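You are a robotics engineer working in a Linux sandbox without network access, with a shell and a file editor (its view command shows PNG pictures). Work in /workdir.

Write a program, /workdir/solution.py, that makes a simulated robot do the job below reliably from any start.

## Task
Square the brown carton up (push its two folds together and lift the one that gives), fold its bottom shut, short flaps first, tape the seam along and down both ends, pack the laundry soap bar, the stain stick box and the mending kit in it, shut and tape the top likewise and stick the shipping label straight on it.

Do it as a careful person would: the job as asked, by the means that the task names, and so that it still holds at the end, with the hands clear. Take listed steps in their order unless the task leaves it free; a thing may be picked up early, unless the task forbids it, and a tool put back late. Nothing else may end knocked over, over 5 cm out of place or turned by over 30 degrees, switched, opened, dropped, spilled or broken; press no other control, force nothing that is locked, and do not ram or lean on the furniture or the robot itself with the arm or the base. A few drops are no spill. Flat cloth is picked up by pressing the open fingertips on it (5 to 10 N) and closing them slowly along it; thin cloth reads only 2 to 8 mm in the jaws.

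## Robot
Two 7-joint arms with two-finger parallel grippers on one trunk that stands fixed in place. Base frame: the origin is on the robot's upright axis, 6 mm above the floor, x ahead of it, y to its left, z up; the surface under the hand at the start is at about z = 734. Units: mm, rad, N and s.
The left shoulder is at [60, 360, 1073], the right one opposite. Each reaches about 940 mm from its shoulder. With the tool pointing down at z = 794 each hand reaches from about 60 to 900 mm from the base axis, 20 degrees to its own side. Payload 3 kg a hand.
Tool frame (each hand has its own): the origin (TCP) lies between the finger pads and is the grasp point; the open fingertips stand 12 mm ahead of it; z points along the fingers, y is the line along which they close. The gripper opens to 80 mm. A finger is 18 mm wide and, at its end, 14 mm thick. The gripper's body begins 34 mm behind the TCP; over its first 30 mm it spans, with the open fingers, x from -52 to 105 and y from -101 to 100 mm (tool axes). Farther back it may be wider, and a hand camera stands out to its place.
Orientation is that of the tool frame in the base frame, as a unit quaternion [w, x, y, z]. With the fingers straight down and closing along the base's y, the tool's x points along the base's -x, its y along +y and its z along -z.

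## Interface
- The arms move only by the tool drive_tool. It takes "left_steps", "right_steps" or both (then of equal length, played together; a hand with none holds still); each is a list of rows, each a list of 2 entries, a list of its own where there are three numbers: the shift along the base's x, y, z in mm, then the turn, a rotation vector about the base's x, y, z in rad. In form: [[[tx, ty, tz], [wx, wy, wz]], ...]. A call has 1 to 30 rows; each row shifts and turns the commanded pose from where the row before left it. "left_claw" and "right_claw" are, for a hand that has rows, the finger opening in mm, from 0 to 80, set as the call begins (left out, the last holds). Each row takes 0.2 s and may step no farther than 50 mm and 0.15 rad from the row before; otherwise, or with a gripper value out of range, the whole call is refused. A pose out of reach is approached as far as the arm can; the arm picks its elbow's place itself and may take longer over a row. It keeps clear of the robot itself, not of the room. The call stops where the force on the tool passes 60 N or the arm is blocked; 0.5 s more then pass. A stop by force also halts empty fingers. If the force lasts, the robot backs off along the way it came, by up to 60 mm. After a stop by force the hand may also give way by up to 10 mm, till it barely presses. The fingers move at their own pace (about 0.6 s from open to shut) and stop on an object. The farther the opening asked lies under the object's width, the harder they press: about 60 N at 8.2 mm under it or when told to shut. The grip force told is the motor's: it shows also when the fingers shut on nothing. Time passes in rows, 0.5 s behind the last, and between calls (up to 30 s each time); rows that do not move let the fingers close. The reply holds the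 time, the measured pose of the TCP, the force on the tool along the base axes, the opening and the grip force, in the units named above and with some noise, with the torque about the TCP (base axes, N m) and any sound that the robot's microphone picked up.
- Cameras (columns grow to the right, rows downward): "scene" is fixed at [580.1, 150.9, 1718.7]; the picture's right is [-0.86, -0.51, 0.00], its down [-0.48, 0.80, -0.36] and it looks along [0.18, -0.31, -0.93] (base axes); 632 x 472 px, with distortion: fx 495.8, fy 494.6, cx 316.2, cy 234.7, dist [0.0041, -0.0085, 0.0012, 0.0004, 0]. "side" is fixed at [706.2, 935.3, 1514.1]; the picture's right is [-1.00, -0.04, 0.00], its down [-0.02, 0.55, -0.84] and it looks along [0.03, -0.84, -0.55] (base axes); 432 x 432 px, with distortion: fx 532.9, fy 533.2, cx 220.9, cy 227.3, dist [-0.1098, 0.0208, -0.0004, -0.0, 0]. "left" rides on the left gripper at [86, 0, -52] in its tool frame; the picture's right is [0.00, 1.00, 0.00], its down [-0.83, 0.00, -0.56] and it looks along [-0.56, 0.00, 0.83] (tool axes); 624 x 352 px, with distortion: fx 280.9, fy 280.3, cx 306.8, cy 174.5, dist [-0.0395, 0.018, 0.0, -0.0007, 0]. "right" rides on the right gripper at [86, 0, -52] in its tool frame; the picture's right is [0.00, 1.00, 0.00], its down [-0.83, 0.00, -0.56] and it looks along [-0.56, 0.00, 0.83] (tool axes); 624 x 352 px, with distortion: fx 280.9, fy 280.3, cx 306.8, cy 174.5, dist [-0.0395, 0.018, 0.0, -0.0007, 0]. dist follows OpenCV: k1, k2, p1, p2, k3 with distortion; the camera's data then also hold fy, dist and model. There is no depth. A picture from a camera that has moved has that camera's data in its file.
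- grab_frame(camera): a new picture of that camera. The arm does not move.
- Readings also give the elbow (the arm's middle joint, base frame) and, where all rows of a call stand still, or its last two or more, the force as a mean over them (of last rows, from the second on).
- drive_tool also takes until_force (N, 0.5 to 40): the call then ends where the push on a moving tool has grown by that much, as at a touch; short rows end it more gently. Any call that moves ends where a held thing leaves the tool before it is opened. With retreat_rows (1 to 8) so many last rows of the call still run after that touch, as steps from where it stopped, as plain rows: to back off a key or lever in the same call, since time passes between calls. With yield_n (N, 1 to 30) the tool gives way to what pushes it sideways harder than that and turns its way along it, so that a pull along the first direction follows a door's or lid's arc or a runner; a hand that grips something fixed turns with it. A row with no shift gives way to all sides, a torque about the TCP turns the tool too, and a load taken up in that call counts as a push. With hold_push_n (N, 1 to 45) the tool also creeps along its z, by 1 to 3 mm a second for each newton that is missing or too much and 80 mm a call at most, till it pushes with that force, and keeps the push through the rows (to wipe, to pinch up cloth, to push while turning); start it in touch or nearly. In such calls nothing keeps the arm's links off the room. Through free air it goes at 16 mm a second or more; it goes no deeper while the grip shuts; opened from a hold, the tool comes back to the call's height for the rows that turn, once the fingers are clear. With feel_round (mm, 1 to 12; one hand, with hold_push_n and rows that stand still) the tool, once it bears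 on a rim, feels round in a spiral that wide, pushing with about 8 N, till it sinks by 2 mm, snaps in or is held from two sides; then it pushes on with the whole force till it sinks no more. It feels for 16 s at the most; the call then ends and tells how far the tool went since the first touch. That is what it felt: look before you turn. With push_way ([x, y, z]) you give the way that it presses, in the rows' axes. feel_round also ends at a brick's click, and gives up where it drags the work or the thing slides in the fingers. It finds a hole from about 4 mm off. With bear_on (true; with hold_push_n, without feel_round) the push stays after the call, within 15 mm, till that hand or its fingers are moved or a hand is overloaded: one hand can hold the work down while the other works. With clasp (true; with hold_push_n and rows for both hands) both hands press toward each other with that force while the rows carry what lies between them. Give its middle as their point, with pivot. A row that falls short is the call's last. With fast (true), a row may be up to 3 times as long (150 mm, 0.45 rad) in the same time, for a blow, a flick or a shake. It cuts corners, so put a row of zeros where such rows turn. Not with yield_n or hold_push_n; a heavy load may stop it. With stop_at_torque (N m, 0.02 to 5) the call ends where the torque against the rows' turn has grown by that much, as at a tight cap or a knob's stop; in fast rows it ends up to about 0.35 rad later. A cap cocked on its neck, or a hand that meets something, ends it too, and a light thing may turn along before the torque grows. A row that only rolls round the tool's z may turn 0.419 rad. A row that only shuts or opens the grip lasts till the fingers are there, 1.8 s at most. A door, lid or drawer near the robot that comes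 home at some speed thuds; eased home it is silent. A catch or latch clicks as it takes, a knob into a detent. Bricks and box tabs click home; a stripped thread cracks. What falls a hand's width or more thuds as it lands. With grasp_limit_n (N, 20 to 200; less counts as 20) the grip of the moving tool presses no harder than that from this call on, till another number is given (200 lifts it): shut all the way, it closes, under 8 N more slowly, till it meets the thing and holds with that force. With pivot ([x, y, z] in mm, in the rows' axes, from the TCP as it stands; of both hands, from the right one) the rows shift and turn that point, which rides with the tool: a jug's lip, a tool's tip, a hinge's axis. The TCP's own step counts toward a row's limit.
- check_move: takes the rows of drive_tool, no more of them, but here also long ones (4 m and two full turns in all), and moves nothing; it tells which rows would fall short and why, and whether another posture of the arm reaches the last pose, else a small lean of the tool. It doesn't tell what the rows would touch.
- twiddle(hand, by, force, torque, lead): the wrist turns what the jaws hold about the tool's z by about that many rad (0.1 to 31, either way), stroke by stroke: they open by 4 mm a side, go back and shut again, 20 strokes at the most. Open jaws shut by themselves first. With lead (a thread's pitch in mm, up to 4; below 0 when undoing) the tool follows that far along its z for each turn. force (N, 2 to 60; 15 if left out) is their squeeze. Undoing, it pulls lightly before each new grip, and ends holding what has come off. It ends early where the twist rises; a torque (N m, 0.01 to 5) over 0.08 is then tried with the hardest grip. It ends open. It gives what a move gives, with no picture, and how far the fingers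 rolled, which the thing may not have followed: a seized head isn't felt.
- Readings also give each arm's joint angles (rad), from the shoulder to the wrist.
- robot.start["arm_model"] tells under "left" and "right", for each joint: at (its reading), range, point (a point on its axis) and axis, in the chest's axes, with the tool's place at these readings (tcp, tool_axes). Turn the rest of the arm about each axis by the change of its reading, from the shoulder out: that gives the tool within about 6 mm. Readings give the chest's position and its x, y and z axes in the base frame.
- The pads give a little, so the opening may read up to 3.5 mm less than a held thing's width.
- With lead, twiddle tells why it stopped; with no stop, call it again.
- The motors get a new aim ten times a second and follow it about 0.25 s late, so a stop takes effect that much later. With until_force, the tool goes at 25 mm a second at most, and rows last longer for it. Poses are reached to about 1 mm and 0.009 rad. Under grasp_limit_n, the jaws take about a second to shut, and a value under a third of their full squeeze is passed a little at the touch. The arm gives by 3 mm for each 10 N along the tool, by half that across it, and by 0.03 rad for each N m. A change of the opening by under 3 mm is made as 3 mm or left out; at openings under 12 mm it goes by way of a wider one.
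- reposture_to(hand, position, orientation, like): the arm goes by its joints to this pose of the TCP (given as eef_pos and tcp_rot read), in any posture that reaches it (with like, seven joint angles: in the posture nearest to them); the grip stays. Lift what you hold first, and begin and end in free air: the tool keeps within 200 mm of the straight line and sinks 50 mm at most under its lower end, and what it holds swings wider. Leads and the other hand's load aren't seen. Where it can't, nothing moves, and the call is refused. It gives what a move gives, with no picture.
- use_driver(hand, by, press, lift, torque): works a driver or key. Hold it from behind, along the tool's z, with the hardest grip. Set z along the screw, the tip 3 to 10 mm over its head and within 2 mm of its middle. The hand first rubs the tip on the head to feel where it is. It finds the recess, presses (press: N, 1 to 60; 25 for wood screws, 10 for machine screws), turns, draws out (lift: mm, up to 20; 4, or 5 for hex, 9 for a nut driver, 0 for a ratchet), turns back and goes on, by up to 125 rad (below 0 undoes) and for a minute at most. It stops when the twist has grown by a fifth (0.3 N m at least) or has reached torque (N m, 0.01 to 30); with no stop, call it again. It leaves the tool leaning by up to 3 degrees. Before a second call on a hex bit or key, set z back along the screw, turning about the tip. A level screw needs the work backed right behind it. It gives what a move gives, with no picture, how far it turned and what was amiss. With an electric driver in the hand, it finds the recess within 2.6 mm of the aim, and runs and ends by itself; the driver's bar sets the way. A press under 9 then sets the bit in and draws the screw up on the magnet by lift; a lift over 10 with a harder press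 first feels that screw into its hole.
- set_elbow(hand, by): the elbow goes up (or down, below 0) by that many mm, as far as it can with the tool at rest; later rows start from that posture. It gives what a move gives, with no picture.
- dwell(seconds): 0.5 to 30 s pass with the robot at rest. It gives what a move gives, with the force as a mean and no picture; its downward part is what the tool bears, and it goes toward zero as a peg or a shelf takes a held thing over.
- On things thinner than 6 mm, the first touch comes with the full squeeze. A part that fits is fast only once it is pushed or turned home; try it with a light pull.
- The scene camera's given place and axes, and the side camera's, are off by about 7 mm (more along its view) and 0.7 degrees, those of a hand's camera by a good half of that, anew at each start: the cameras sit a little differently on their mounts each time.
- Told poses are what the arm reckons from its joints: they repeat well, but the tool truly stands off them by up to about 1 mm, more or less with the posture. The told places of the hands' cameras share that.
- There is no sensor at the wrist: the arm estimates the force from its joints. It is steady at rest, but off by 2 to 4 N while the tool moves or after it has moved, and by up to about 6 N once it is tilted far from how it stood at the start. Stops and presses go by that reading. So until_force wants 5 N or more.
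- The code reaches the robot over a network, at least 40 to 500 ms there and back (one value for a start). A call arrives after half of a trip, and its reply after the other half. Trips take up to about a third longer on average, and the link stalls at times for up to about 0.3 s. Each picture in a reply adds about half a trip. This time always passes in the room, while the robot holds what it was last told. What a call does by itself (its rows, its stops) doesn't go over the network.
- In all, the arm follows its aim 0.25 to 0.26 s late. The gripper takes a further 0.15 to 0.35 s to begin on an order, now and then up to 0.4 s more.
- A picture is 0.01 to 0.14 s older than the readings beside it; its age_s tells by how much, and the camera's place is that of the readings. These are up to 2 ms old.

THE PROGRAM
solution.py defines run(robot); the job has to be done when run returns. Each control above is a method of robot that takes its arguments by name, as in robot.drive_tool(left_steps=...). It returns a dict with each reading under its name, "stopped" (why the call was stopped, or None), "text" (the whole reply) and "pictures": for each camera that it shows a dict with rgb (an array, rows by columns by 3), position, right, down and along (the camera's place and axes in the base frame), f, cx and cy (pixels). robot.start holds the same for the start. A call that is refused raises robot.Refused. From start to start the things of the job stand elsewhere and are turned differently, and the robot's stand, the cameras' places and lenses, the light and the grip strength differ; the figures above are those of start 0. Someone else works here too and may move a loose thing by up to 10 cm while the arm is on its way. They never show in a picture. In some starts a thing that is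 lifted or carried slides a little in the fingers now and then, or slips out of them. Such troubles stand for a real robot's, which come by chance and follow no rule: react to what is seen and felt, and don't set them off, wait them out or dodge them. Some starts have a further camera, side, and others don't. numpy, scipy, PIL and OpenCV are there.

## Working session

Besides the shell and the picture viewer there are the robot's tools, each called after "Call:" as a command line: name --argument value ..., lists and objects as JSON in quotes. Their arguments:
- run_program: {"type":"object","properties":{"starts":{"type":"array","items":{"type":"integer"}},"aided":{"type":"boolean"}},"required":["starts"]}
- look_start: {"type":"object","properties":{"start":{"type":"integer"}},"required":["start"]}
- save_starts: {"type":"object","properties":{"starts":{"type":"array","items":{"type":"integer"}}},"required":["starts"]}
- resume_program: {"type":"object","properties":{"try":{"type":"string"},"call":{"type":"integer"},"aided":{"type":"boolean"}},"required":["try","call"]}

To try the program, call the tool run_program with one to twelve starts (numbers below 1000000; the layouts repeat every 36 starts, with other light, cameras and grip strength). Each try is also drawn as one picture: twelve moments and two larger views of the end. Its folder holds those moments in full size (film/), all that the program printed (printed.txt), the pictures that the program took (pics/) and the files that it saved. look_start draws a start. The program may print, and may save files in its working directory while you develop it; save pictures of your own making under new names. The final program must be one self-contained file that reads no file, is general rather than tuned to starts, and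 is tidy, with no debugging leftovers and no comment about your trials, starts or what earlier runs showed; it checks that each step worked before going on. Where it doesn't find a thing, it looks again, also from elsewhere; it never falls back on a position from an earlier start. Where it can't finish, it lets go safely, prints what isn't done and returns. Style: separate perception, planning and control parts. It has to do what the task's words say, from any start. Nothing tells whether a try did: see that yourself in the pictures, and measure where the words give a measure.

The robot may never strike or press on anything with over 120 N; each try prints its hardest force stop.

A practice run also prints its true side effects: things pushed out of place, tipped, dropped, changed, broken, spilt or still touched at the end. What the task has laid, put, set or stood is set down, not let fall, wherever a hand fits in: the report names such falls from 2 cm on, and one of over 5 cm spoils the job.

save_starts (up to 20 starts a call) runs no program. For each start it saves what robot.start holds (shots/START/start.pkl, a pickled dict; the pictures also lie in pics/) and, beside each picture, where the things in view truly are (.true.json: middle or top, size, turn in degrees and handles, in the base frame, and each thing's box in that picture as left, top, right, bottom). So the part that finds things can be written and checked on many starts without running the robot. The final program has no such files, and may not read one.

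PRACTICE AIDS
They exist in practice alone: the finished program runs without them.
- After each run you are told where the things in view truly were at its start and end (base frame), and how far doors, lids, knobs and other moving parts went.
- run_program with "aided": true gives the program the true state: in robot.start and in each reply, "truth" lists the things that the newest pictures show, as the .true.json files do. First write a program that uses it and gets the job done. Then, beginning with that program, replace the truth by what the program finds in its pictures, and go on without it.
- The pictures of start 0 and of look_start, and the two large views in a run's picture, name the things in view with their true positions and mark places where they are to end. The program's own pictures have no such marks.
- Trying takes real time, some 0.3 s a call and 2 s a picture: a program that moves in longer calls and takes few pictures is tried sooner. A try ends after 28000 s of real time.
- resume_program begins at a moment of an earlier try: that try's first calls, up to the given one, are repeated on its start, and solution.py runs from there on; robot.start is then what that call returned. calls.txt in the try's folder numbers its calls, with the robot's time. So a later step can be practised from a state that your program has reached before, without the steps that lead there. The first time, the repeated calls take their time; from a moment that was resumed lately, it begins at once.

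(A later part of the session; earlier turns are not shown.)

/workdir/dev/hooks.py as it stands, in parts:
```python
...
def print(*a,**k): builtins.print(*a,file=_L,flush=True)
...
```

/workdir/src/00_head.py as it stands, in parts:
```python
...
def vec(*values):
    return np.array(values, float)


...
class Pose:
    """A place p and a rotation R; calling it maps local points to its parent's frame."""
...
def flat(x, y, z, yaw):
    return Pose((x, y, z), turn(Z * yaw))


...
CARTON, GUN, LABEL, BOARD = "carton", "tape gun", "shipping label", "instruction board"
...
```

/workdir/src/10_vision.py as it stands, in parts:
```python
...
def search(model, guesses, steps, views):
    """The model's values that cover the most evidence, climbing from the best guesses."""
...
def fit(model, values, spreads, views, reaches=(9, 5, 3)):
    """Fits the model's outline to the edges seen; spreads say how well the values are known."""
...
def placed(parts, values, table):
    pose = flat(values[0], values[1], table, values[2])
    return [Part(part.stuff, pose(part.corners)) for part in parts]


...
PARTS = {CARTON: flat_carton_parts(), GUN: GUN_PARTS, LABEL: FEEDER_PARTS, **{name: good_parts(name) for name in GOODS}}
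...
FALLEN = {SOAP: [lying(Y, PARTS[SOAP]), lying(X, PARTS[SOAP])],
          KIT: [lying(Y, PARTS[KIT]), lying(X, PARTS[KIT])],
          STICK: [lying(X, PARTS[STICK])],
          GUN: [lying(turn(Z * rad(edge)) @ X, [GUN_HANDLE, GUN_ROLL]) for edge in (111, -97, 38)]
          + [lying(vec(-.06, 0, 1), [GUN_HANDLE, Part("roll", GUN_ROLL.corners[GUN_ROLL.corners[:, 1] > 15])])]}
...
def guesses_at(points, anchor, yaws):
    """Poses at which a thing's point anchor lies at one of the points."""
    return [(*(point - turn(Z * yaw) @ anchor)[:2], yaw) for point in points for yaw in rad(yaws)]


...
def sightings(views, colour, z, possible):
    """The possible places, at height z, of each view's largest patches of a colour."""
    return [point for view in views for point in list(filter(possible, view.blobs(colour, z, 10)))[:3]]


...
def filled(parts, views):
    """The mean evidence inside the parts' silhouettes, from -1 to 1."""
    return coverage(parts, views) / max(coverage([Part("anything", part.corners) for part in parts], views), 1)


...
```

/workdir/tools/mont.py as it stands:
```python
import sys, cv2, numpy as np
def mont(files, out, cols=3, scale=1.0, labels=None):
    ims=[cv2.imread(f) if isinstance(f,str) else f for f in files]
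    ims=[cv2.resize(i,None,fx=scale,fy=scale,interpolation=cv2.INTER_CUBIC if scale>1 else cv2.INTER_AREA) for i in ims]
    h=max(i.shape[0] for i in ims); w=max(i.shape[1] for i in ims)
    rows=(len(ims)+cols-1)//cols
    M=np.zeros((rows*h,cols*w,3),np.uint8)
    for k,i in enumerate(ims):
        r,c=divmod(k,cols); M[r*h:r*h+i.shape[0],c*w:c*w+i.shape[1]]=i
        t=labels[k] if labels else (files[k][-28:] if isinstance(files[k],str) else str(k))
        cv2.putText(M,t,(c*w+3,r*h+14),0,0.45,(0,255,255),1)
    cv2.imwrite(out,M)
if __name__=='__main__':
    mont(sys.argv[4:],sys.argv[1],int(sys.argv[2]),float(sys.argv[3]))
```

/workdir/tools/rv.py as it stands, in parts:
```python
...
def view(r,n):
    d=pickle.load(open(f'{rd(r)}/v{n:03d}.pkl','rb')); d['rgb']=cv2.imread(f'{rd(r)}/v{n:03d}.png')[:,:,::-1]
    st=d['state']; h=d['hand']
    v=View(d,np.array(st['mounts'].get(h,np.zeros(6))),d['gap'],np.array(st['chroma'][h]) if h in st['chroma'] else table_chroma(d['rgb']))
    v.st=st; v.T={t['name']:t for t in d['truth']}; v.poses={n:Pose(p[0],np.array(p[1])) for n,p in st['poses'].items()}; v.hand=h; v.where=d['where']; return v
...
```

Call:
resume_program --try "096_start57" --call 297 --aided true

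```text
start 57: the program ran to its end; ended at 772 s after 15 calls; force stops 0; side effects: none; picture: runs/097_start57/film.png
truly, at the start (base frame, mm): brown carton middle [631.0, -192.0, 745.0], turned -100.0 degrees; laundry soap bar middle [496.0, 2.0, 760.0], turned -180.0 degrees; brown carton inside top [587.0, -184.0, 832.0], turned -100.0 degrees; stain stick box middle [488.0, 76.0, 761.0], turned -10.0 degrees; mending kit middle [629.0, -2.0, 757.0], turned 115.0 degrees; shipping label middle [747.0, 76.0, 819.0], turned -80.0 degrees; brown carton back bottom flap middle [510.0, -344.0, 755.0], turned to 0.0 degrees (shut 90.0, open 0.0); brown carton back wall middle [603.0, -359.0, 755.0], turned to 178.0 degrees (shut 90.0, open 0.0); brown carton front bottom flap middle [538.0, -176.0, 745.0], turned to 0.0 degrees (shut 90.0, open 0.0); brown carton left bottom flap middle [548.0, -142.0, 752.0], turned to 0.0 degrees (shut 90.0, open 0.0); brown carton left wall middle [637.0, -157.0, 752.0], turned to 2.0 degrees (shut 90.0, open 0.0); brown carton back top flap middle [695.0, -375.0, 755.0], turned to 0.0 degrees (shut 90.0, open 0.0); brown carton front top flap middle [723.0, -207.0, 745.0], turned to 0.0 degrees (shut 90.0, open 0.0); brown carton left top flap middle [725.0, -172.0, 752.0], turned to 0.0 degrees (shut 90.0, open 0.0); label feeder middle [772.0, 80.0, 781.0], turned -80.0 degrees; leaflet middle [944.0, -333.0, 876.0], turned -109.0 degrees
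truly, at the end (base frame, mm): brown carton middle [608.0, -332.0, 796.0], turned -90.0 degrees; laundry soap bar middle [505.0, -310.0, 767.0], turned 0.0 degrees; brown carton inside top [521.0, -332.0, 751.0], turned -90.0 degrees; stain stick box middle [487.0, -357.0, 767.0], turned 0.0 degrees; mending kit middle [573.0, -28.0, 757.0], turned 114.0 degrees; shipping label middle [747.0, 76.0, 819.0], turned -80.0 degrees; brown carton right top flap middle [522.0, -455.0, 886.0], turned to 0.3 degrees (shut 90.0, open 0.0); brown carton left top flap middle [520.0, -211.0, 886.0], turned to -1.4 degrees (shut 90.0, open 0.0); brown carton back top flap middle [434.0, -336.0, 890.0], turned to 0.1 degrees (shut 90.0, open 0.0); label feeder middle [772.0, 80.0, 781.0], turned -80.0 degrees; brown carton left wall middle [520.0, -212.0, 796.0], turned to 88.8 degrees (shut 90.0, open 0.0); brown carton right wall middle [521.0, -456.0, 796.0], turned to 88.8 degrees (shut 90.0, open 0.0); brown carton back wall middle [434.0, -336.0, 796.0], turned to 91.2 degrees (shut 90.0, open 0.0); brown carton front top flap middle [608.0, -332.0, 890.0], turned to 0.2 degrees (shut 90.0, open 0.0); brown carton right bottom flap middle [520.0, -412.0, 749.0], turned to 90.0 degrees (shut 90.0, open 0.0); brown carton left bottom flap middle [521.0, -255.0, 749.0], turned to 90.0 degrees (shut 90.0, open 0.0)
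truly, parts that move: brown carton back bottom flap turns from 90 (shut) to 0 (open) degrees: 0 at the start, 0 to 90.2 on the way, 90.2 at the end; brown carton back wall turns from 90 (shut) to 0 (open) degrees: 178 at the start, 91.2 to 178 on the way, 91.2 at the end; brown carton front bottom flap turns from 90 (shut) to 0 (open) degrees: 0 at the start, 0 to 90.3 on the way, 90.2 at the end; brown carton left bottom flap turns from 90 (shut) to 0 (open) degrees: 0 at the start, 0 to 90.5 on the way, 90 at the end; brown carton left wall turns from 90 (shut) to 0 (open) degrees: 2 at the start, 2 to 88.8 on the way, 88.8 at the end; brown carton back top flap turns from 90 (shut) to 0 (open) degrees: 0 at the start, 0 to 1.4 on the way, 0.1 at the end; brown carton front top flap turns from 90 (shut) to 0 (open) degrees: 0 at the start, 0 to 0.2 on the way, 0.2 at the end; brown carton left top flap turns from 90 (shut) to 0 (open) degrees: 0 at the start, -1.4 to 0 on the way, -1.4 at the end
ALL DONE sim 772s real 22s
```

```bash
cd /workdir && G=1 ./lg | sed -E 's/carto:[^ ]* //; s/ (soap|stick|label):[^ ]*//g' | head -12
```

```text
=== STEP 7 pack the goods call 195 real 0s cpu 1s
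[ 0.18  0.09 -0.98]
[196] 746s _cross |l 668,18,860 F-0,1,2 g49.0 |r 380,-600,1074 F1,-1,1
[197] 747s travel |l 668,18,810 F0,1,2 g49.0 |r 381,-600,1074 F0,-1,0
[198] 750s drag |l 668,18,763 F0,-0,2 g49.0
[199] 752s drag |l 607,-11,765 F6,3,5 g49.0
[200] 754s drag |l 605,-12,833 F0,1,0 g49.0
[201] 760s _cross |l 530,-29,992 F-1,2,2
[202] 761s _reposture<_cross repost |l 529,-28,992 F-1,2,1
[203] 763s travel |l 529,-28,992 F-1,2,1
[204] snap<look PIC left kit:573,-28,757/114 feede:772,80,781/-80 fb=90 lb=
     find_fallen mending kit -> 568.4,-27.5,113.9 
```

```bash
cd /workdir && ./build from=093_start53:5 last=5
```

```text
resume 093_start53 call 112
```

Call:
resume_program --try "093_start53" --call 112 --aided true

```text
start 53: the program ran to its end; ended at 452 s after 56 calls; force stops 0; side effects: none; picture: runs/098_start53/film.png
truly, at the start (base frame, mm): brown carton middle [715.0, -206.0, 750.0], turned -91.0 degrees; laundry soap bar middle [643.0, -35.0, 765.0], turned -176.0 degrees; brown carton inside top [671.0, -205.0, 837.0], turned -91.0 degrees; stain stick box middle [560.0, 68.0, 766.0], turned -13.0 degrees; mending kit middle [737.0, 10.0, 762.0], turned -88.0 degrees; shipping label middle [851.0, 14.0, 823.0], turned -72.0 degrees; brown carton back bottom flap middle [618.0, -374.0, 760.0], turned to 0.0 degrees (shut 90.0, open 0.0); brown carton front bottom flap middle [622.0, -204.0, 750.0], turned to 0.0 degrees (shut 90.0, open 0.0); brown carton left bottom flap middle [626.0, -169.0, 757.0], turned to 0.0 degrees (shut 90.0, open 0.0); brown carton right bottom flap middle [621.0, -409.0, 753.0], turned to -0.0 degrees (shut 90.0, open 0.0); brown carton back wall middle [711.0, -376.0, 760.0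], turned to 178.0 degrees (shut 90.0, open 0.0); brown carton left wall middle [716.0, -171.0, 757.0], turned to 2.0 degrees (shut 90.0, open 0.0); brown carton right wall middle [711.0, -411.0, 753.0], turned to 2.0 degrees (shut 90.0, open 0.0); label feeder middle [876.0, 22.0, 786.0], turned -72.0 degrees; brown carton back top flap middle [805.0, -378.0, 760.0], turned to 0.0 degrees (shut 90.0, open 0.0); brown carton front top flap middle [809.0, -208.0, 750.0], turned to 0.0 degrees (shut 90.0, open 0.0)
truly, at the end (base frame, mm): brown carton middle [672.0, -263.0, 885.0], turned -5.0 degrees; laundry soap bar middle [643.0, -35.0, 765.0], turned -176.0 degrees; brown carton inside top [679.0, -177.0, 929.0], turned -5.0 degrees; stain stick box middle [560.0, 68.0, 766.0], turned -13.0 degrees; mending kit middle [737.0, 10.0, 762.0], turned -88.0 degrees; shipping label middle [851.0, 14.0, 823.0], turned -72.0 degrees; brown carton right bottom flap middle [761.0, -182.0, 930.0], turned to 92.1 degrees (shut 90.0, open 0.0); brown carton front bottom flap middle [675.0, -229.0, 961.0], turned to 53.4 degrees (shut 90.0, open 0.0); brown carton right wall middle [804.0, -187.0, 885.0], turned to 87.7 degrees (shut 90.0, open 0.0); brown carton back bottom flap middle [690.0, -125.0, 961.0], turned to 53.4 degrees (shut 90.0, open 0.0); brown carton right top flap middle [804.0, -188.0, 795.0], turned to 0.0 degrees (shut 90.0, open 0.0); brown carton left bottom flap middle [604.0, -172.0, 931.0], turned to 91.1 degrees (shut 90.0, open 0.0); brown carton front top flap middle [672.0, -262.0, 791.0], turned to 1.7 degrees (shut 90.0, open 0.0); blue tape gun middle [887.0, -484.0, 775.0], turned -165.0 degrees; brown carton back wall middle [693.0, -91.0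, 885.0], turned to 92.3 degrees (shut 90.0, open 0.0); brown carton left wall middle [561.0, -167.0, 885.0], turned to 87.7 degrees (shut 90.0, open 0.0)
truly, parts that move: brown carton back bottom flap turns from 90 (shut) to 0 (open) degrees: 0 at the start, -0.5 to 90.3 on the way, 53.4 at the end; brown carton front bottom flap turns from 90 (shut) to 0 (open) degrees: 0 at the start, -1.3 to 90.3 on the way, 53.4 at the end; brown carton left bottom flap turns from 90 (shut) to 0 (open) degrees: 0 at the start, 0 to 151.8 on the way, 91.1 at the end; brown carton right bottom flap turns from 90 (shut) to 0 (open) degrees: -0 at the start, -0 to 153.4 on the way, 92.1 at the end; brown carton back wall turns from 90 (shut) to 0 (open) degrees: 178 at the start, 45 to 178 on the way, 92.3 at the end; brown carton left wall turns from 90 (shut) to 0 (open) degrees: 2 at the start, 2 to 135 on the way, 87.7 at the end; brown carton right wall turns from 90 (shut) to 0 (open) degrees: 2 at the start, 2 to 135 on the way, 87.7 at the end; brown carton back top flap turns from 90 (shut) to 0 (open) degrees: 0 at the start, 0 to 2.4 on the way, 1.1 at the end
FAILED step 5 call 168: Missing the tape gun was not found sim 452s real 128s
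```

```bash
cd /workdir && G=1 N=200 W=140 ./lg 098 | sed -E 's/carto:[^ ]* //; s/ (soap|stick|label|kit|feede):[^ ]*//g' | grep -v "travel\|_cross" | sed -n '8,80p'
```

```text
[122] 363s run_tape |r 742,-673,867 F-1,-0,-5 g22.0/39.1
[125] 373s roll |r 810,-311,1074 F-4,-2,-1 g0.0/30.5 heard: thud stopped in row 7 (right hand): the held thing left the tool; the commanded 
  !! Slipped stopped in row 7 (right hand): the held thing left the tool; the commanded pose is now the
[126] 375s tape  |l 597,-171,1040 F-0,2,-1
[127] 377s jaws |r 810,-311,1074 F-4,-2,-1 g20.1
[131] snap<look PIC right tape:
     find_fallen tape gun -> None 
[134] snap<look PIC right bb=53
     find_fallen tape gun -> 876.6,-461.2,-163.4 
[137] snap<look PIC right tape:
[140] snap<look PIC right tape:
     find_fallen tape gun -> None 
[143] snap<look PIC right tape:
     find_fallen tape gun -> None 
[147] snap<look PIC right bb=53
     find_fallen tape gun -> None 
[150] snap<look PIC right bb=53
     find_fallen tape gun -> 910.0,-456.2,-170.4 
[153] snap<look PIC right tape:
[156] snap<look PIC right tape:
     find_fallen tape gun -> None 
[159] snap<look PIC right tape:
     find_fallen tape gun -> None 
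[162] snap<look PIC right bb=53
     find_fallen tape gun -> 894.8,-424.5,175.9 
[165] snap<look PIC right tape:
[168] snap<look PIC right tape:
     find_fallen tape gun -> None 
  !! Missing the tape gun was not found
FAILED step 5 call 168: Missing the tape gun was not found
    ("tape the bottom", lambda: self.tape(OPEN_HEIGHT)),
<run_path>.Missing: the tape gun was not found
```

```bash
cd /workdir && r=runs/098_start53; ./py tools/mont.py /tmp/m.png 2 1 $r/v131.png $r/v134.png $r/v137.png $r/v140.png $r/v153.png $(ls $r/film/*.png | tail -1); grep -n "^def \|^class " src/10_vision.py
```

```text
26:def table_chroma(rgb):
39:class View:
119:def sample(image, pixels):
125:def coverage(parts, views):
142:def search(model, guesses, steps, views):
161:def silhouette(parts, view):
189:def find_edges(view, spots, normals, stuffs, reach):
207:def fit(model, values, spreads, views, reaches=(9, 5, 3)):
230:def placed(parts, values, table):
235:def good_parts(name):
240:def flat_carton_parts():
249:def tube_parts(angle):
257:def standing_parts(height, skew, long_flaps=(), short_flaps=()):
276:def lying(down, parts):
291:def locate(parts, guesses, views, table, step=8., least=.45):
306:def guesses_at(points, anchor, yaws):
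311:def find_flat_carton(views, table):
325:def sightings(views, colour, z, possible):
330:def find(name, views, table, possible):
339:def find_fallen(name, views, table, possible):
359:def ground_map(views, colour, points):
365:def ground_grid(table):
369:def find_table_top(views, table):
378:def find_board(views, table):
400:def in_sight(name, pose, views):
405:def track(name, pose, views):
411:def filled(parts, views):
416:def close_up(name, pose, view, lifted):
429:def held_label(root, views):
439:def laid_label(views, carton):
445:def calibrate(views, mounts, carton, table, height_doubt):
458:def fit_tube(views, pose):
473:def fit_standing(views, pose, height, long_flaps, short_flaps):
487:def short_flap_angle(views, pose, height, side):
500:def tape_cover(views, carton, height):
518:def morph(image, operation, width):
522:def patches(mask, grid):
528:def seen_in_carton(name, view, carton):
```

View /tmp/m.png

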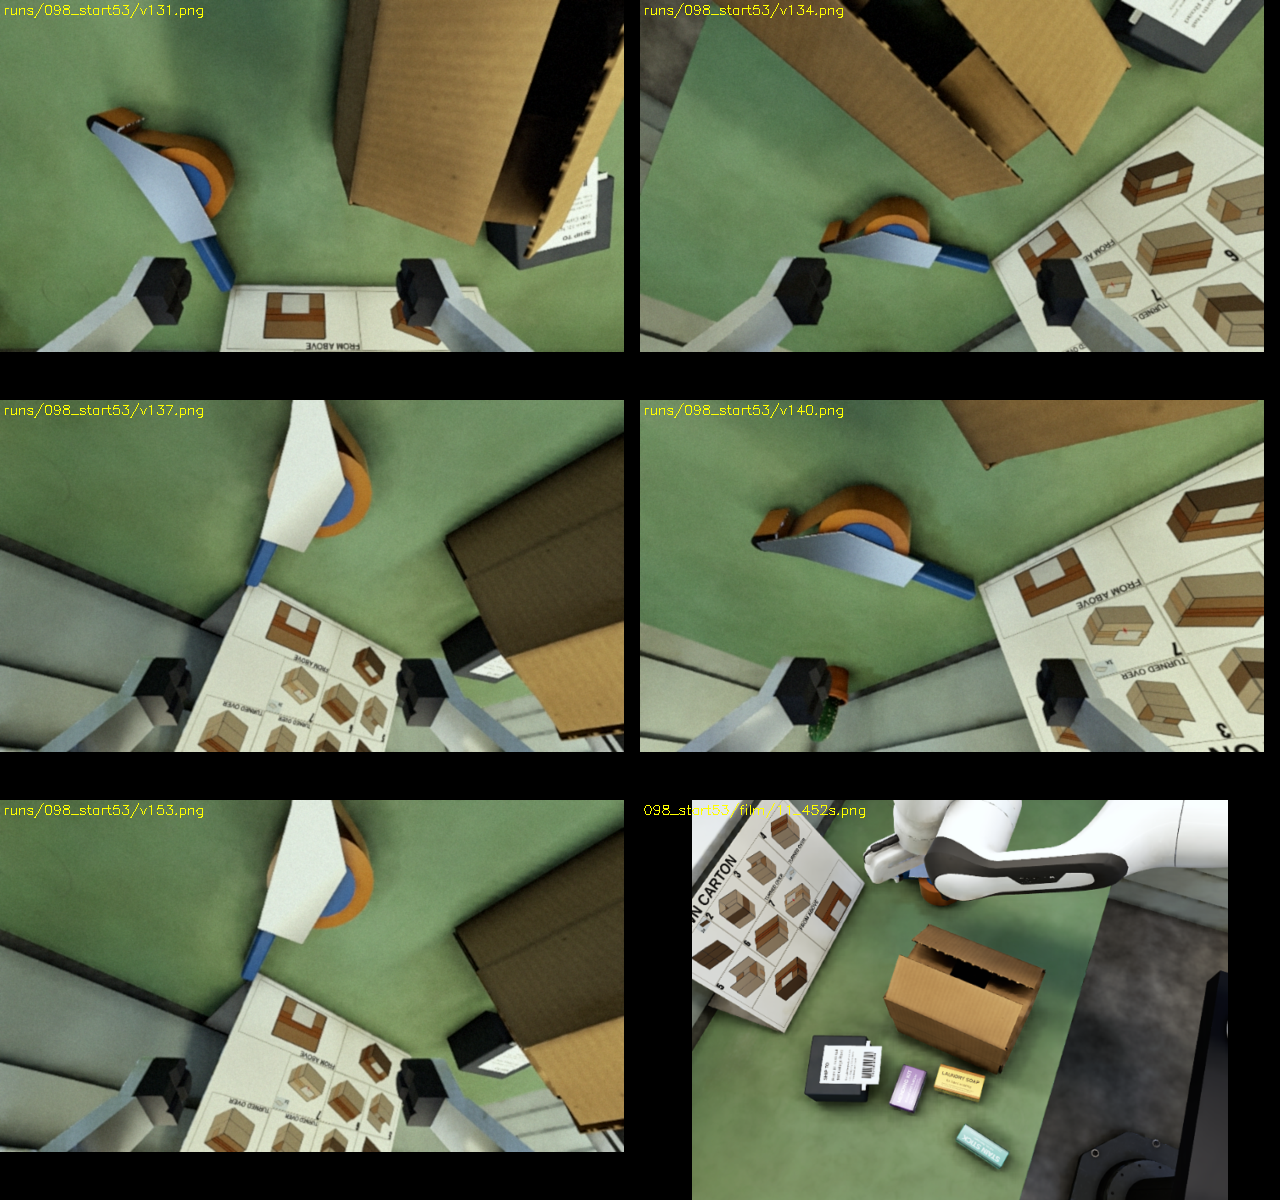

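```bash
cd /workdir && sed -n 1,160p src/10_vision.py; sed -n 228,240p src/10_vision.py; sed -n 268,428p src/10_vision.py
```

```text
# ----------------------------------------------------------------------------
# Perception: pictures, colours, and models fitted to outlines
# ----------------------------------------------------------------------------

TABLE_CHROMA = vec(-.11, -.25)
# For each colour, its range of hues and its least saturation.
HUES = {"table": (68, 146, .09), "brown": (8, 42, .30), "amber": (36, 42, .6), "yellow": (42, 64, .33),
        "mint": (120, 197, .14), "teal": (138, 197, .25), "blue": (198, 245, .28), "purple": (255, 330, .15)}
EVIDENCE = {
    "anything": (1, {}),
    "card": (-.6, {"table": -1, "yellow": .3, "brown": 1}),
    "blue": (-1, {"blue": 1}),
    "roll": (-.3, {"table": -1, "brown": 1, "blue": .3}),
    "label": (-1, {"white": 1}),
    "feeder": (.3, {"table": -1, "brown": -1, "yellow": -1, "dark": 1}),
    SOAP: (-.4, {"table": -1, "pale": .5, "brown": -.05, "amber": .7, "purple": -1, "teal": -1, "yellow": 1}),
    STICK: (-.2, {"table": -1, "pale": .5, "brown": -1, "yellow": -1, "purple": -1, "mint": .5, "teal": 1}),
    KIT: (-.2, {"table": -1, "pale": .5, "brown": -1, "yellow": -1, "teal": -1, "purple": 1}),
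}

Part = namedtuple("Part", "stuff corners")
Fit = namedtuple("Fit", "values support count")


def table_chroma(rgb):
    """The logarithms of the table's red and blue over its green, which tell the colour cast; or None."""
    small = cv2.resize(rgb, None, fx=.125, fy=.125, interpolation=cv2.INTER_AREA).reshape(-1, 3) / 255 + .02
    lit = small[(small[:, 1] > .2) & (small[:, 1] < .98)]
    chroma = np.log(lit[:, [0, 2]] / lit[:, 1:2])
    table = chroma[np.argsort(chroma @ (2, 1))[:len(small) // 5]]
    for _ in range(3):
        if len(table) < .08 * len(small):
            return None
        table = chroma[np.linalg.norm(chroma - np.median(table, 0), axis=1) < .09]
    return np.median(table, 0)


class View:
    """A picture of a hand camera; mount is that camera's shared error estimate."""

    def __init__(self, picture, mount, gap, chroma):
        self.raw = picture["rgb"].astype(np.float32) / 255
        self.told = Pose(picture["position"], np.c_[picture["right"], picture["down"], picture["along"]])
        self.focal = vec(picture["f"], picture.get("fy", picture["f"]))
        self.centre = vec(picture["cx"], picture["cy"])
        self.dist = vec(*picture.get("dist", [0] * 5))
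        self.mount = mount
        red, blue = np.exp(TABLE_CHROMA - chroma)
        self.rgb = cv2.GaussianBlur(self.raw * np.float32([red, 1, blue]), (0, 0), .8)
        self.seen = self._beside_fingers(gap)
        self.colours = self._classify()
        self._evidence = {}

    def _beside_fingers(self, gap):
        seen = np.ones(self.raw.shape[:2], np.uint8)
        for side in (1, -1):
            finger = np.r_[block((-15, 15), (-7, 21), [18]), block((-16, 16), (-6, 36), [-40])] + Y * gap / 2
            outline = self._to_pixels(CAMERA.local(finger * (1, side, 1)))
            cv2.fillConvexPoly(seen, cv2.convexHull(outline.astype(np.int32)), 0)
        return seen > 0

    def _classify(self):
        hue, saturation, value = cv2.split(cv2.cvtColor(self.rgb, cv2.COLOR_RGB2HSV))
        found = {name: (hue >= low) & (hue < high) & (saturation > least) & (value > .07)
                 for name, (low, high, least) in HUES.items()}
        level = np.median(value[found["table"]]) if found["table"].any() else .6
        found["lit table"] = found["table"] & (value > .55 * level)
        found["dark"] = ~found["table"] & (value < .35 * level)
        found["pale"] = (saturation < .33) & (value > np.where(found["table"], 1.35, .9) * level)
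        white = (saturation < .22) & (value > np.where(found["table"], 1.3, .95) * level)
        found["white"] = cv2.morphologyEx(white.astype(np.uint8), cv2.MORPH_CLOSE, np.ones((3, 3))) > 0
        return {name: mask & self.seen for name, mask in found.items()}

    def evidence(self, stuff):
        """For each pixel, from -1 to 1, how much it looks like that stuff."""
        if stuff not in self._evidence:
            other, weights = EVIDENCE[stuff]
            image = np.float32(other) * self.seen
            for colour, weight in weights.items():
                image[self.colours[colour]] = weight
            self._evidence[stuff] = image
        return self._evidence[stuff]

    @property
    def camera(self):
        return self.told @ Pose(self.mount[:3], turn(self.mount[3:]))

    def _to_pixels(self, points):
        x, y = np.clip(points[:, :2] / np.maximum(points[:, 2:], 1), -3, 3).T
        k1, k2, p1, p2, k3 = self.dist
        r = np.minimum(x * x + y * y, 2.2)
        gain = 1 + r * (k1 + r * (k2 + r * k3))
        bent = np.c_[x * gain + 2 * p1 * x * y + p2 * (r + 2 * x * x), y * gain + 2 * p2 * x * y + p1 * (r + 2 * y * y)]
        return bent * self.focal + self.centre

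    def project(self, points):
        points = np.asarray(points, float)
        return self._to_pixels(self.camera.local(points.reshape(-1, 3))).reshape(*points.shape[:-1], 2)

    def on_level(self, pixel, z):
        """The point at height z that shows at that pixel."""
        matrix = np.r_[np.c_[np.diag(self.focal), self.centre], [Z]]
        x, y = cv2.undistortPoints(np.float64([[pixel]]), matrix, self.dist).ravel()
        origin, ray = self.camera.p, self.camera.R @ (x, y, 1)
        return origin + ray * (z - origin[2]) / min(ray[2], -1e-3)

    def at(self, image, points):
        return sample(image, self.project(points))

    def blobs(self, colour, z, most=3):
        """Where the largest patches of a colour lie, if they are at height z."""
        mask = cv2.morphologyEx(self.colours[colour].astype(np.uint8), cv2.MORPH_OPEN, np.ones((3, 3)))
        _, _, stats, middles = cv2.connectedComponentsWithStats(cv2.dilate(mask, np.ones((5, 5))))
        order = 1 + np.argsort(-stats[1:, cv2.CC_STAT_AREA])[:most]
        return [self.on_level(middles[k], z) for k in order if stats[k, cv2.CC_STAT_AREA] > 90]


def sample(image, pixels):
    spots = np.float32(pixels).reshape(-1, pixels.shape[-2], 2)
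    found = cv2.remap(np.float32(image), spots, None, cv2.INTER_LINEAR)
    return found.reshape(pixels.shape[:-1] + image.shape[2:])


def coverage(parts, views):
    """The evidence inside the parts' silhouettes, summed over the views."""
    total = 0.
    for view, stuff in itertools.product(views, {part.stuff for part in parts}):
        image = view.evidence(stuff)
        outlines = [view.project(part.corners) for part in parts if part.stuff == stuff]
        low = np.clip(np.vstack(outlines).min(0), 0, image.shape[::-1]).astype(int)
        high = np.clip(np.vstack(outlines).max(0) + 1, 0, image.shape[::-1]).astype(int)
        window = image[low[1]:high[1], low[0]:high[0]]
        if window.size:
            mask = np.zeros(window.shape, np.uint8)
            for outline in outlines:
                cv2.fillConvexPoly(mask, cv2.convexHull(np.int32(8 * (outline - low))), 1, shift=3)
            total += cv2.mean(window, mask)[0] * cv2.countNonZero(mask)
    return total


def search(model, guesses, steps, views):
    """The model's values that cover the most evidence, climbing from the best guesses."""
    def score(values):
        return coverage(model(values), views)

    def climb(values):
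        best = score(values)
        for scale in (1, .5, .25):
            moves = [sign * scale * move for move in np.diag(steps) if move.any() for sign in (1, -1)]
            for _ in range(20):
                scores = [score(values + move) for move in moves]
                if max(scores) <= best:
                    break
                values, best = values + moves[int(np.argmax(scores))], max(scores)
        return values

    return max(map(climb, sorted(np.array(guesses, float), key=score, reverse=True)[:4]), key=score)




def placed(parts, values, table):
    pose = flat(values[0], values[1], table, values[2])
    return [Part(part.stuff, pose(part.corners)) for part in parts]


def good_parts(name):
    length, width, height = GOODS[name]
    return [Part(name, block((-length / 2, length / 2), (-width / 2, width / 2), (0, height)))]


def flat_carton_parts():
GUN_ROLL = Part("roll", drum(*GUN_HUB[:2], 53.5, (5, 53)))
GUN_PARTS = [GUN_HANDLE, GUN_ROLL, Part("blue", drum(*GUN_HUB[:2], 37, [GUN_HUB[2]]))]
LABEL_PART = Part("label", block((-LABEL_LONG / 2, LABEL_LONG / 2), (-LABEL_WIDE / 2, LABEL_WIDE / 2), [0]))
FEEDER_PARTS = [Part("label", LABEL_PART.corners + Z * FEEDER_HEIGHT),
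                Part("feeder", block((-33, 85), (-60, 60), (0, FEEDER_HEIGHT)))]
PARTS = {CARTON: flat_carton_parts(), GUN: GUN_PARTS, LABEL: FEEDER_PARTS, **{name: good_parts(name) for name in GOODS}}


def lying(down, parts):
    """How a thing rests on the table with that direction of its own pointing down, and its parts as they then lie."""
    rotation = axes(-down, Z if down[0] == 1 else X).T
    lie = Pose(-Z * min((part.corners @ rotation[2]).min() for part in parts), rotation)
    return lie, [Part(part.stuff, lie(part.corners)) for part in parts]


# The ways in which a thing may lie after a fall. The gun: on one of three edges, or with its plate hiding most of the roll.
FALLEN = {SOAP: [lying(Y, PARTS[SOAP]), lying(X, PARTS[SOAP])],
          KIT: [lying(Y, PARTS[KIT]), lying(X, PARTS[KIT])],
          STICK: [lying(X, PARTS[STICK])],
          GUN: [lying(turn(Z * rad(edge)) @ X, [GUN_HANDLE, GUN_ROLL]) for edge in (111, -97, 38)]
          + [lying(vec(-.06, 0, 1), [GUN_HANDLE, Part("roll", GUN_ROLL.corners[GUN_ROLL.corners[:, 1] > 15])])]}


def locate(parts, guesses, views, table, step=8., least=.45):
    """The pose on the table at which the parts match the views, or None."""
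    def model(values):
        return placed(parts, values, table)

    if not len(guesses):
        return None
    size = np.ptp(np.vstack([part.corners for part in parts]), axis=0).max()
    rough = search(model, guesses, (step, step, 2 * step / size), views)
    found = fit(model, rough, vec(15, 15, .2), views)
    if found.support < least or found.count < 14 or filled(model(found.values), views) < .15:
        return None
    return flat(found.values[0], found.values[1], table, found.values[2])


def guesses_at(points, anchor, yaws):
    """Poses at which a thing's point anchor lies at one of the points."""
    return [(*(point - turn(Z * yaw) @ anchor)[:2], yaw) for point in points for yaw in rad(yaws)]


def find_flat_carton(views, table):
    middles = [point for view in views for point in view.blobs("brown", table + 10, 2)]
    guesses = guesses_at(middles, Y * (LEFT_FOLD + RIGHT_FOLD) / 2, np.arange(-45, 46, 15))
    return locate(flat_carton_parts(), guesses, views, table, 20.)


# How a thing is looked for: its colours with their heights, the point of it that shows them, and its possible turns.
CLUES = {SOAP: ({"yellow": 20}, 0 * X, range(0, 180, 20)),
         STICK: ({"teal": 20}, 0 * X, range(0, 180, 20)),
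         KIT: ({"purple": 20}, 0 * X, range(0, 180, 20)),
         GUN: ({"blue": GUN_HUB[2]}, GUN_HUB, range(-180, 180, 6)),
         LABEL: ({"white": FEEDER_HEIGHT, "dark": 45}, 0 * X, range(-60, 61, 15))}


def sightings(views, colour, z, possible):
    """The possible places, at height z, of each view's largest patches of a colour."""
    return [point for view in views for point in list(filter(possible, view.blobs(colour, z, 10)))[:3]]


def find(name, views, table, possible):
    """The pose of a thing lying as usual on the table at a possible place, or None."""
    if name == CARTON:
        return find_flat_carton(views, table)
    colours, anchor, yaws = CLUES[name]
    points = [point for colour, height in colours.items() for point in sightings(views, colour, table + height, possible)]
    return locate(PARTS[name], guesses_at(points, anchor, yaws), views, table, least=.35 if name == GUN else .45)


def find_fallen(name, views, table, possible):
    """The pose of a thing that may lie on any of its faces, or None. Its first part gives the place, all parts the face."""
    colour, = CLUES[name][0]
    found = [(.55, None)]
    for lie, parts in [(Pose(0 * X), PARTS[name])] + FALLEN[name]:
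        def climb(points, yaws):
            return search(lambda values: placed(parts[:1], values, table), guesses_at(points, middle, yaws), (8, 8, .1), views)

        middle = parts[0].corners.mean(0)
        points = sightings(views, colour, table + middle[2], possible)
        if points:
            x, y, yaw = climb(points, range(0, 360, 10))
            for end in (0, 180) if name == GUN else [0]:
                rough = climb([flat(x, y, table, yaw)(middle)], [np.degrees(yaw) + end])
                values, support, count = fit(lambda values: placed(parts, values, table), rough, vec(8, 8, .1), views)
                score = support + .5 * filled(placed(parts[:1], values, table), views) + .05 * (parts is PARTS[name])
                found.append((score * (count > 14), flat(*values[:2], table, values[2]) @ lie))
    return max(found, key=lambda entry: entry[0])[1]


def ground_map(views, colour, points):
    """The share of the views seeing each point that show the colour there."""
    seeing = sum(view.at(view.seen, points) for view in views)
    return sum(view.at(view.colours[colour], points) for view in views) / np.maximum(seeing, 1)


def ground_grid(table):
    return np.stack(np.meshgrid(np.arange(250, 1300, 4.), np.arange(-900, 700, 4.), [table]), -1)[:, :, 0]


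def find_table_top(views, table):
    """The corners of the table's top as far as it is seen, or None."""
    grid = ground_grid(table)
    top = cv2.morphologyEx(np.uint8(ground_map(views, "lit table", grid) > .3), cv2.MORPH_OPEN, np.ones((9, 9)))
    _, patches, stats, _ = cv2.connectedComponentsWithStats(top)
    large = (stats[:, cv2.CC_STAT_AREA] > 2500)[patches] & (top > 0)
    return cv2.boxPoints(cv2.minAreaRect(np.float32(grid[large][:, :2]))) if large.any() else None


def find_board(views, table):
    """The middle of the foot of the instruction board, x toward its back, or None."""
    grid = ground_grid(table)[::2]
    top = ground_map(views, "table", grid)
    white = ground_map(views, "white", grid) + ground_map(views, "pale", grid) > .5

    def run(mask, first, last):
        return np.all([np.roll(mask, -k, 1) for k in range(first, last)], 0)

    def members(angle):
        depth = points[:, :2] @ (np.cos(angle), np.sin(angle))
        near = np.abs(depth[:, None] - depth) < 7
        return near[np.argmax(near.sum(1))]

    points = grid[run(top > .3, -8, -3) & run(~white, -1, 0) & run(white, 0, 2) & run(top < .2, 2, 30)]
    if len(points) < 15:
        return None
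    line = points[max(map(members, rad(np.arange(-40, 41))), key=np.sum)]
    slope = np.polyfit(line[:, 1], line[:, 0], 1)[0]
    return flat(*line.mean(0), -np.arctan(slope))


def in_sight(name, pose, views):
    corners = pose(np.vstack([part.corners for part in PARTS[name]]))
    return any(view.at(view.seen, corners).mean() > .6 for view in views)


def track(name, pose, views):
    """The thing's exact pose if it still lies about where it was, else None."""
    found = fit(lambda values: placed(PARTS[name], values, pose.p[2]), (*pose.p[:2], pose.yaw), vec(3, 3, .05), views)
    return flat(*found.values[:2], pose.p[2], found.values[2]) if found.support > .6 and found.count > 20 else None


def filled(parts, views):
    """The mean evidence inside the parts' silhouettes, from -1 to 1."""
    return coverage(parts, views) / max(coverage([Part("anything", part.corners) for part in parts], views), 1)


def close_up(name, pose, view, lifted):
    """The likeliest pose of a good between the fingers, near the expected one, and how well it is filled."""
    def moved(values):
        return pose @ Pose(values[:3], turn(values[3:]))

    def model(values):
        return [Part(part.stuff, moved(values)(part.corners)) for part in PARTS[name]]

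    guesses = [(0, 0, -15 * np.sin(sag), 0, sag, 0) for sag in (0, .25, .5)[:3 if lifted else 1]]
    values = search(model, guesses, (3, 1, 2, 0, .08, 0) if lifted else (2, 2, 1, 0, 0, .04), [view])
    return moved(values), filled(model(values), [view])
```

```bash
cd /workdir && sed -n 161,227p src/10_vision.py; grep -n "GUN_HANDLE =\|GUN_HUB =" src/*.py; cat tools/rv.py; cat > /tmp/t.py <<'EOF'
from rv import *
import sys
r='098_start53'
def show(ns,tag):
    views=[view(r,n) for n in ns]; table=views[0].poses[GUN].p[2]
    name=GUN
    best=None
    for k,(lie, parts) in enumerate([(Pose(0 * X), PARTS[name])] + FALLEN[name]):
        def climb(points, yaws):
            return search(lambda values: placed(parts[:1], values, table), guesses_at(points, middle, yaws), (8, 8, .1), views)
        middle = parts[0].corners.mean(0)
        points = sightings(views, 'blue', table + middle[2], lambda p:True)
        x, y, yaw = climb(points, range(0, 360, 10))
        for end in (0, 180):
            rough = climb([flat(x, y, table, yaw)(middle)], [np.degrees(yaw) + end])
            values, support, count = fit(lambda values: placed(parts, values, table), rough, vec(8, 8, .1), views)
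            print(tag,k,end,values[:2],round(np.degrees(values[2])),round(support,2),count,round(filled(placed(parts[:1], values, table), views),2))
show([131],'a'); show([134,137,140],'b')
ims=[]
for n in (131,134,137,140):
    v=view(r,n); im=(v.raw*255).astype(np.uint8).copy(); im[v.colours['blue']]=(255,0,255); ims.append(im[:,:,::-1])
cv2.imwrite('/tmp/m.png',np.vstack([np.hstack(ims[:2]),np.hstack(ims[2:])]))
EOF
./py /tmp/t.py
```

```text
def silhouette(parts, view):
    """Points along the outline: their weights on the corners, pixels, outward normals and stuffs."""
    pixels = [view.project(part.corners) for part in parts]
    hulls = [cv2.convexHull(np.float32(p), returnPoints=False).ravel() for p in pixels]
    corners = np.vstack([part.corners for part in parts])
    pick = np.split(np.eye(len(corners)), np.cumsum([len(p) for p in pixels])[:-1])
    weights, ways, stuffs = [], [], []
    covered = {part.stuff: np.zeros(view.seen.shape, np.uint8) for part in parts}
    for part, spots, hull, rows in zip(parts, pixels, hulls, pick):
        first = len(weights)
        for a, b in zip(hull, np.roll(hull, -1)):
            count = int(np.clip(np.linalg.norm(spots[b] - spots[a]) / 5, 1, 60))
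            for t in (np.arange(count) + .5) / count:
                weights.append((1 - t) * rows[a] + t * rows[b])
                ways.append(unit(part.corners[b] - part.corners[a]))
                stuffs.append(part.stuff)
        outline = view.project(np.array(weights[first:]) @ corners)
        cv2.fillPoly(covered[part.stuff], [np.int32(8 * outline)], 1, shift=3)
    weights, stuffs = np.array(weights), np.array(stuffs)
    spots = view.project(weights @ corners)
    normals = (view.project(weights @ corners + ways) - spots) @ [[0, -1], [1, 0]]
    normals /= np.linalg.norm(normals, axis=1, keepdims=True) + 1e-9
    keep = sample(view.seen, spots[:, None] + vec(-4, 4)[:, None] * normals[:, None]).min(1) > .99
    for stuff, mask in covered.items():
        keep &= (stuffs != stuff) | (sample(mask, spots + 2.5 * normals) < .01)
    return weights[keep], spots[keep], normals[keep], stuffs[keep]


def find_edges(view, spots, normals, stuffs, reach):
    """Where the stuff ends along each normal, and whether it does so within reach pixels."""
    offsets = np.arange(-reach - 3.5, reach + 4)
    lines = spots[:, None] + offsets[:, None] * normals[:, None]
    profiles = np.zeros(lines.shape[:2])
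    for stuff in set(stuffs):
        profiles[stuffs == stuff] = sample(view.evidence(stuff), lines[stuffs == stuff])
    drops = np.lib.stride_tricks.sliding_window_view(profiles, 8, 1) @ vec(1, 1, 1, 1, -1, -1, -1, -1) / 4
    places = np.arange(-reach, reach + 1)
    best = np.argmax(drops - .2 * np.abs(places) / reach, 1)
    rough = spots + places[best, None] * normals
    colours = sample(view.raw, rough[:, None] + np.linspace(-2.5, 2.5, 21)[:, None] * normals[:, None])
    change = colours[:, :1] - colours[:, -1:]
    inside = np.sum((colours - colours[:, -1:]) * change, 2) / (np.sum(change ** 2, 2) + 1e-6)
    fine = 5.25 * (np.clip(inside, 0, 1).mean(1) - .5)
    return rough + fine[:, None] * normals, drops[np.arange(len(best)), best] > .7


def fit(model, values, spreads, views, reaches=(9, 5, 3)):
    """Fits the model's outline to the edges seen; spreads say how well the values are known."""
    prior = values = np.array(values, float)
    for reach in reaches:
        matches, total = [], 0
        for view in views:
            weights, spots, normals, stuffs = silhouette(model(values), view)
            total += len(spots)
            if len(spots):
                edges, found = find_edges(view, spots, normals, stuffs, reach)
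                matches.append((view, weights[found], edges[found], normals[found]))

        def misfit(scaled):
            corners = np.vstack([part.corners for part in model(prior + scaled * spreads)])
            gaps = [np.sum((view.project(w @ corners) - e) * n, 1) for view, w, e, n in matches]
            return np.concatenate([scaled] + [np.sign(gap) * np.sqrt(np.log1p(gap ** 2)) for gap in gaps])

        solved = least_squares(misfit, (values - prior) / spreads, max_nfev=25)
        values = prior + solved.x * spreads
    close = int(np.sum(np.abs(solved.fun[len(values):]) < 1.2))
    return Fit(values, close / max(total, 1), close)
src/00_head.py:115:GUN_GRASP, GUN_ROLLER, GUN_HUB = vec(-40, -18, 29), vec(141, -50, 29), vec(39, 9, 54)
src/10_vision.py:267:GUN_HANDLE = Part("blue", block((-153, -22), (-28, -8), (13, 45)))
"""load views of a run"""
import sys,pickle,glob; sys.path[:0]=['/workdir/tools']
from mont import mont
for f in ('00_head','10_vision','20_poses'): exec(open(f'/workdir/src/{f}.py').read())
np.set_printoptions(precision=1,suppress=True,linewidth=170)
def rd(r): return sorted(glob.glob(f'/workdir/runs/{r}')+glob.glob(f'/workdir/runs/{r}*'))[0]
def view(r,n):
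    d=pickle.load(open(f'{rd(r)}/v{n:03d}.pkl','rb')); d['rgb']=cv2.imread(f'{rd(r)}/v{n:03d}.png')[:,:,::-1]
    st=d['state']; h=d['hand']
    v=View(d,np.array(st['mounts'].get(h,np.zeros(6))),d['gap'],np.array(st['chroma'][h]) if h in st['chroma'] else table_chroma(d['rgb']))
    v.st=st; v.T={t['name']:t for t in d['truth']}; v.poses={n:Pose(p[0],np.array(p[1])) for n,p in st['poses'].items()}; v.hand=h; v.where=d['where']; return v
def img(v): return np.uint8(np.clip(v.raw*255,0,255))[:,:,::-1].copy()
def draw(v,models,im=None):
    if im is None: im=img(v)
    for parts in models:
        w,s,n,st=silhouette(parts,v)
        for p in s: cv2.circle(im,tuple(np.int32(p*8)),6,(0,0,255),-1,cv2.LINE_AA,3)
    return im
def at(parts,P): return [Part(p.stuff,P(p.corners)) for p in parts]
a 0 0 [ 960.4 -430.4] 153 0.09 4 0.2
a 0 180 [1137.8 -492. ] 329 0.4 4 0.45
a 1 0 [ 955.2 -384.1] 152 0.07 3 0.51
a 1 180 [1107.8 -532.7] 330 0.5 3 0.34
a 2 0 [ 959.3 -447.8] 152 0.11 4 0.4
a 2 180 [1147.5 -488.6] 329 0.8 4 0.56
a 3 0 [ 906.4 -432.5] -18 0.16 6 0.25
a 3 180 [ 901.9 -381.6] 167 0.15 6 0.65
a 4 0 [ 976.5 -414. ] 161 0.06 2 0.85
a 4 180 [1122.  -502.5] 340 0.4 2 0.37
b 0 0 [1069.2 -392.3] 19 0.14 34 0.05
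b 0 180 [ 911.1 -483.8] 196 0.09 27 0.1
b 1 0 [ 882.4 -411.3] 179 0.21 47 0.16
b 1 180 [1085.6 -446.8] 376 0.13 25 -0.1
b 2 0 [ 921.8 -496.7] 195 0.18 40 0.2
b 2 180 [1061.7 -385.5] 385 0.19 36 0.09
b 3 0 [ 873.8 -370.5] 337 0.04 9 -0.42
b 3 180 [ 837.5 -288.1] 493 0.04 13 -0.78
b 4 0 [ 900.3 -458.7] 198 0.28 57 0.26
b 4 180 [1082.3 -435.6] 379 0.29 50 0.22
```

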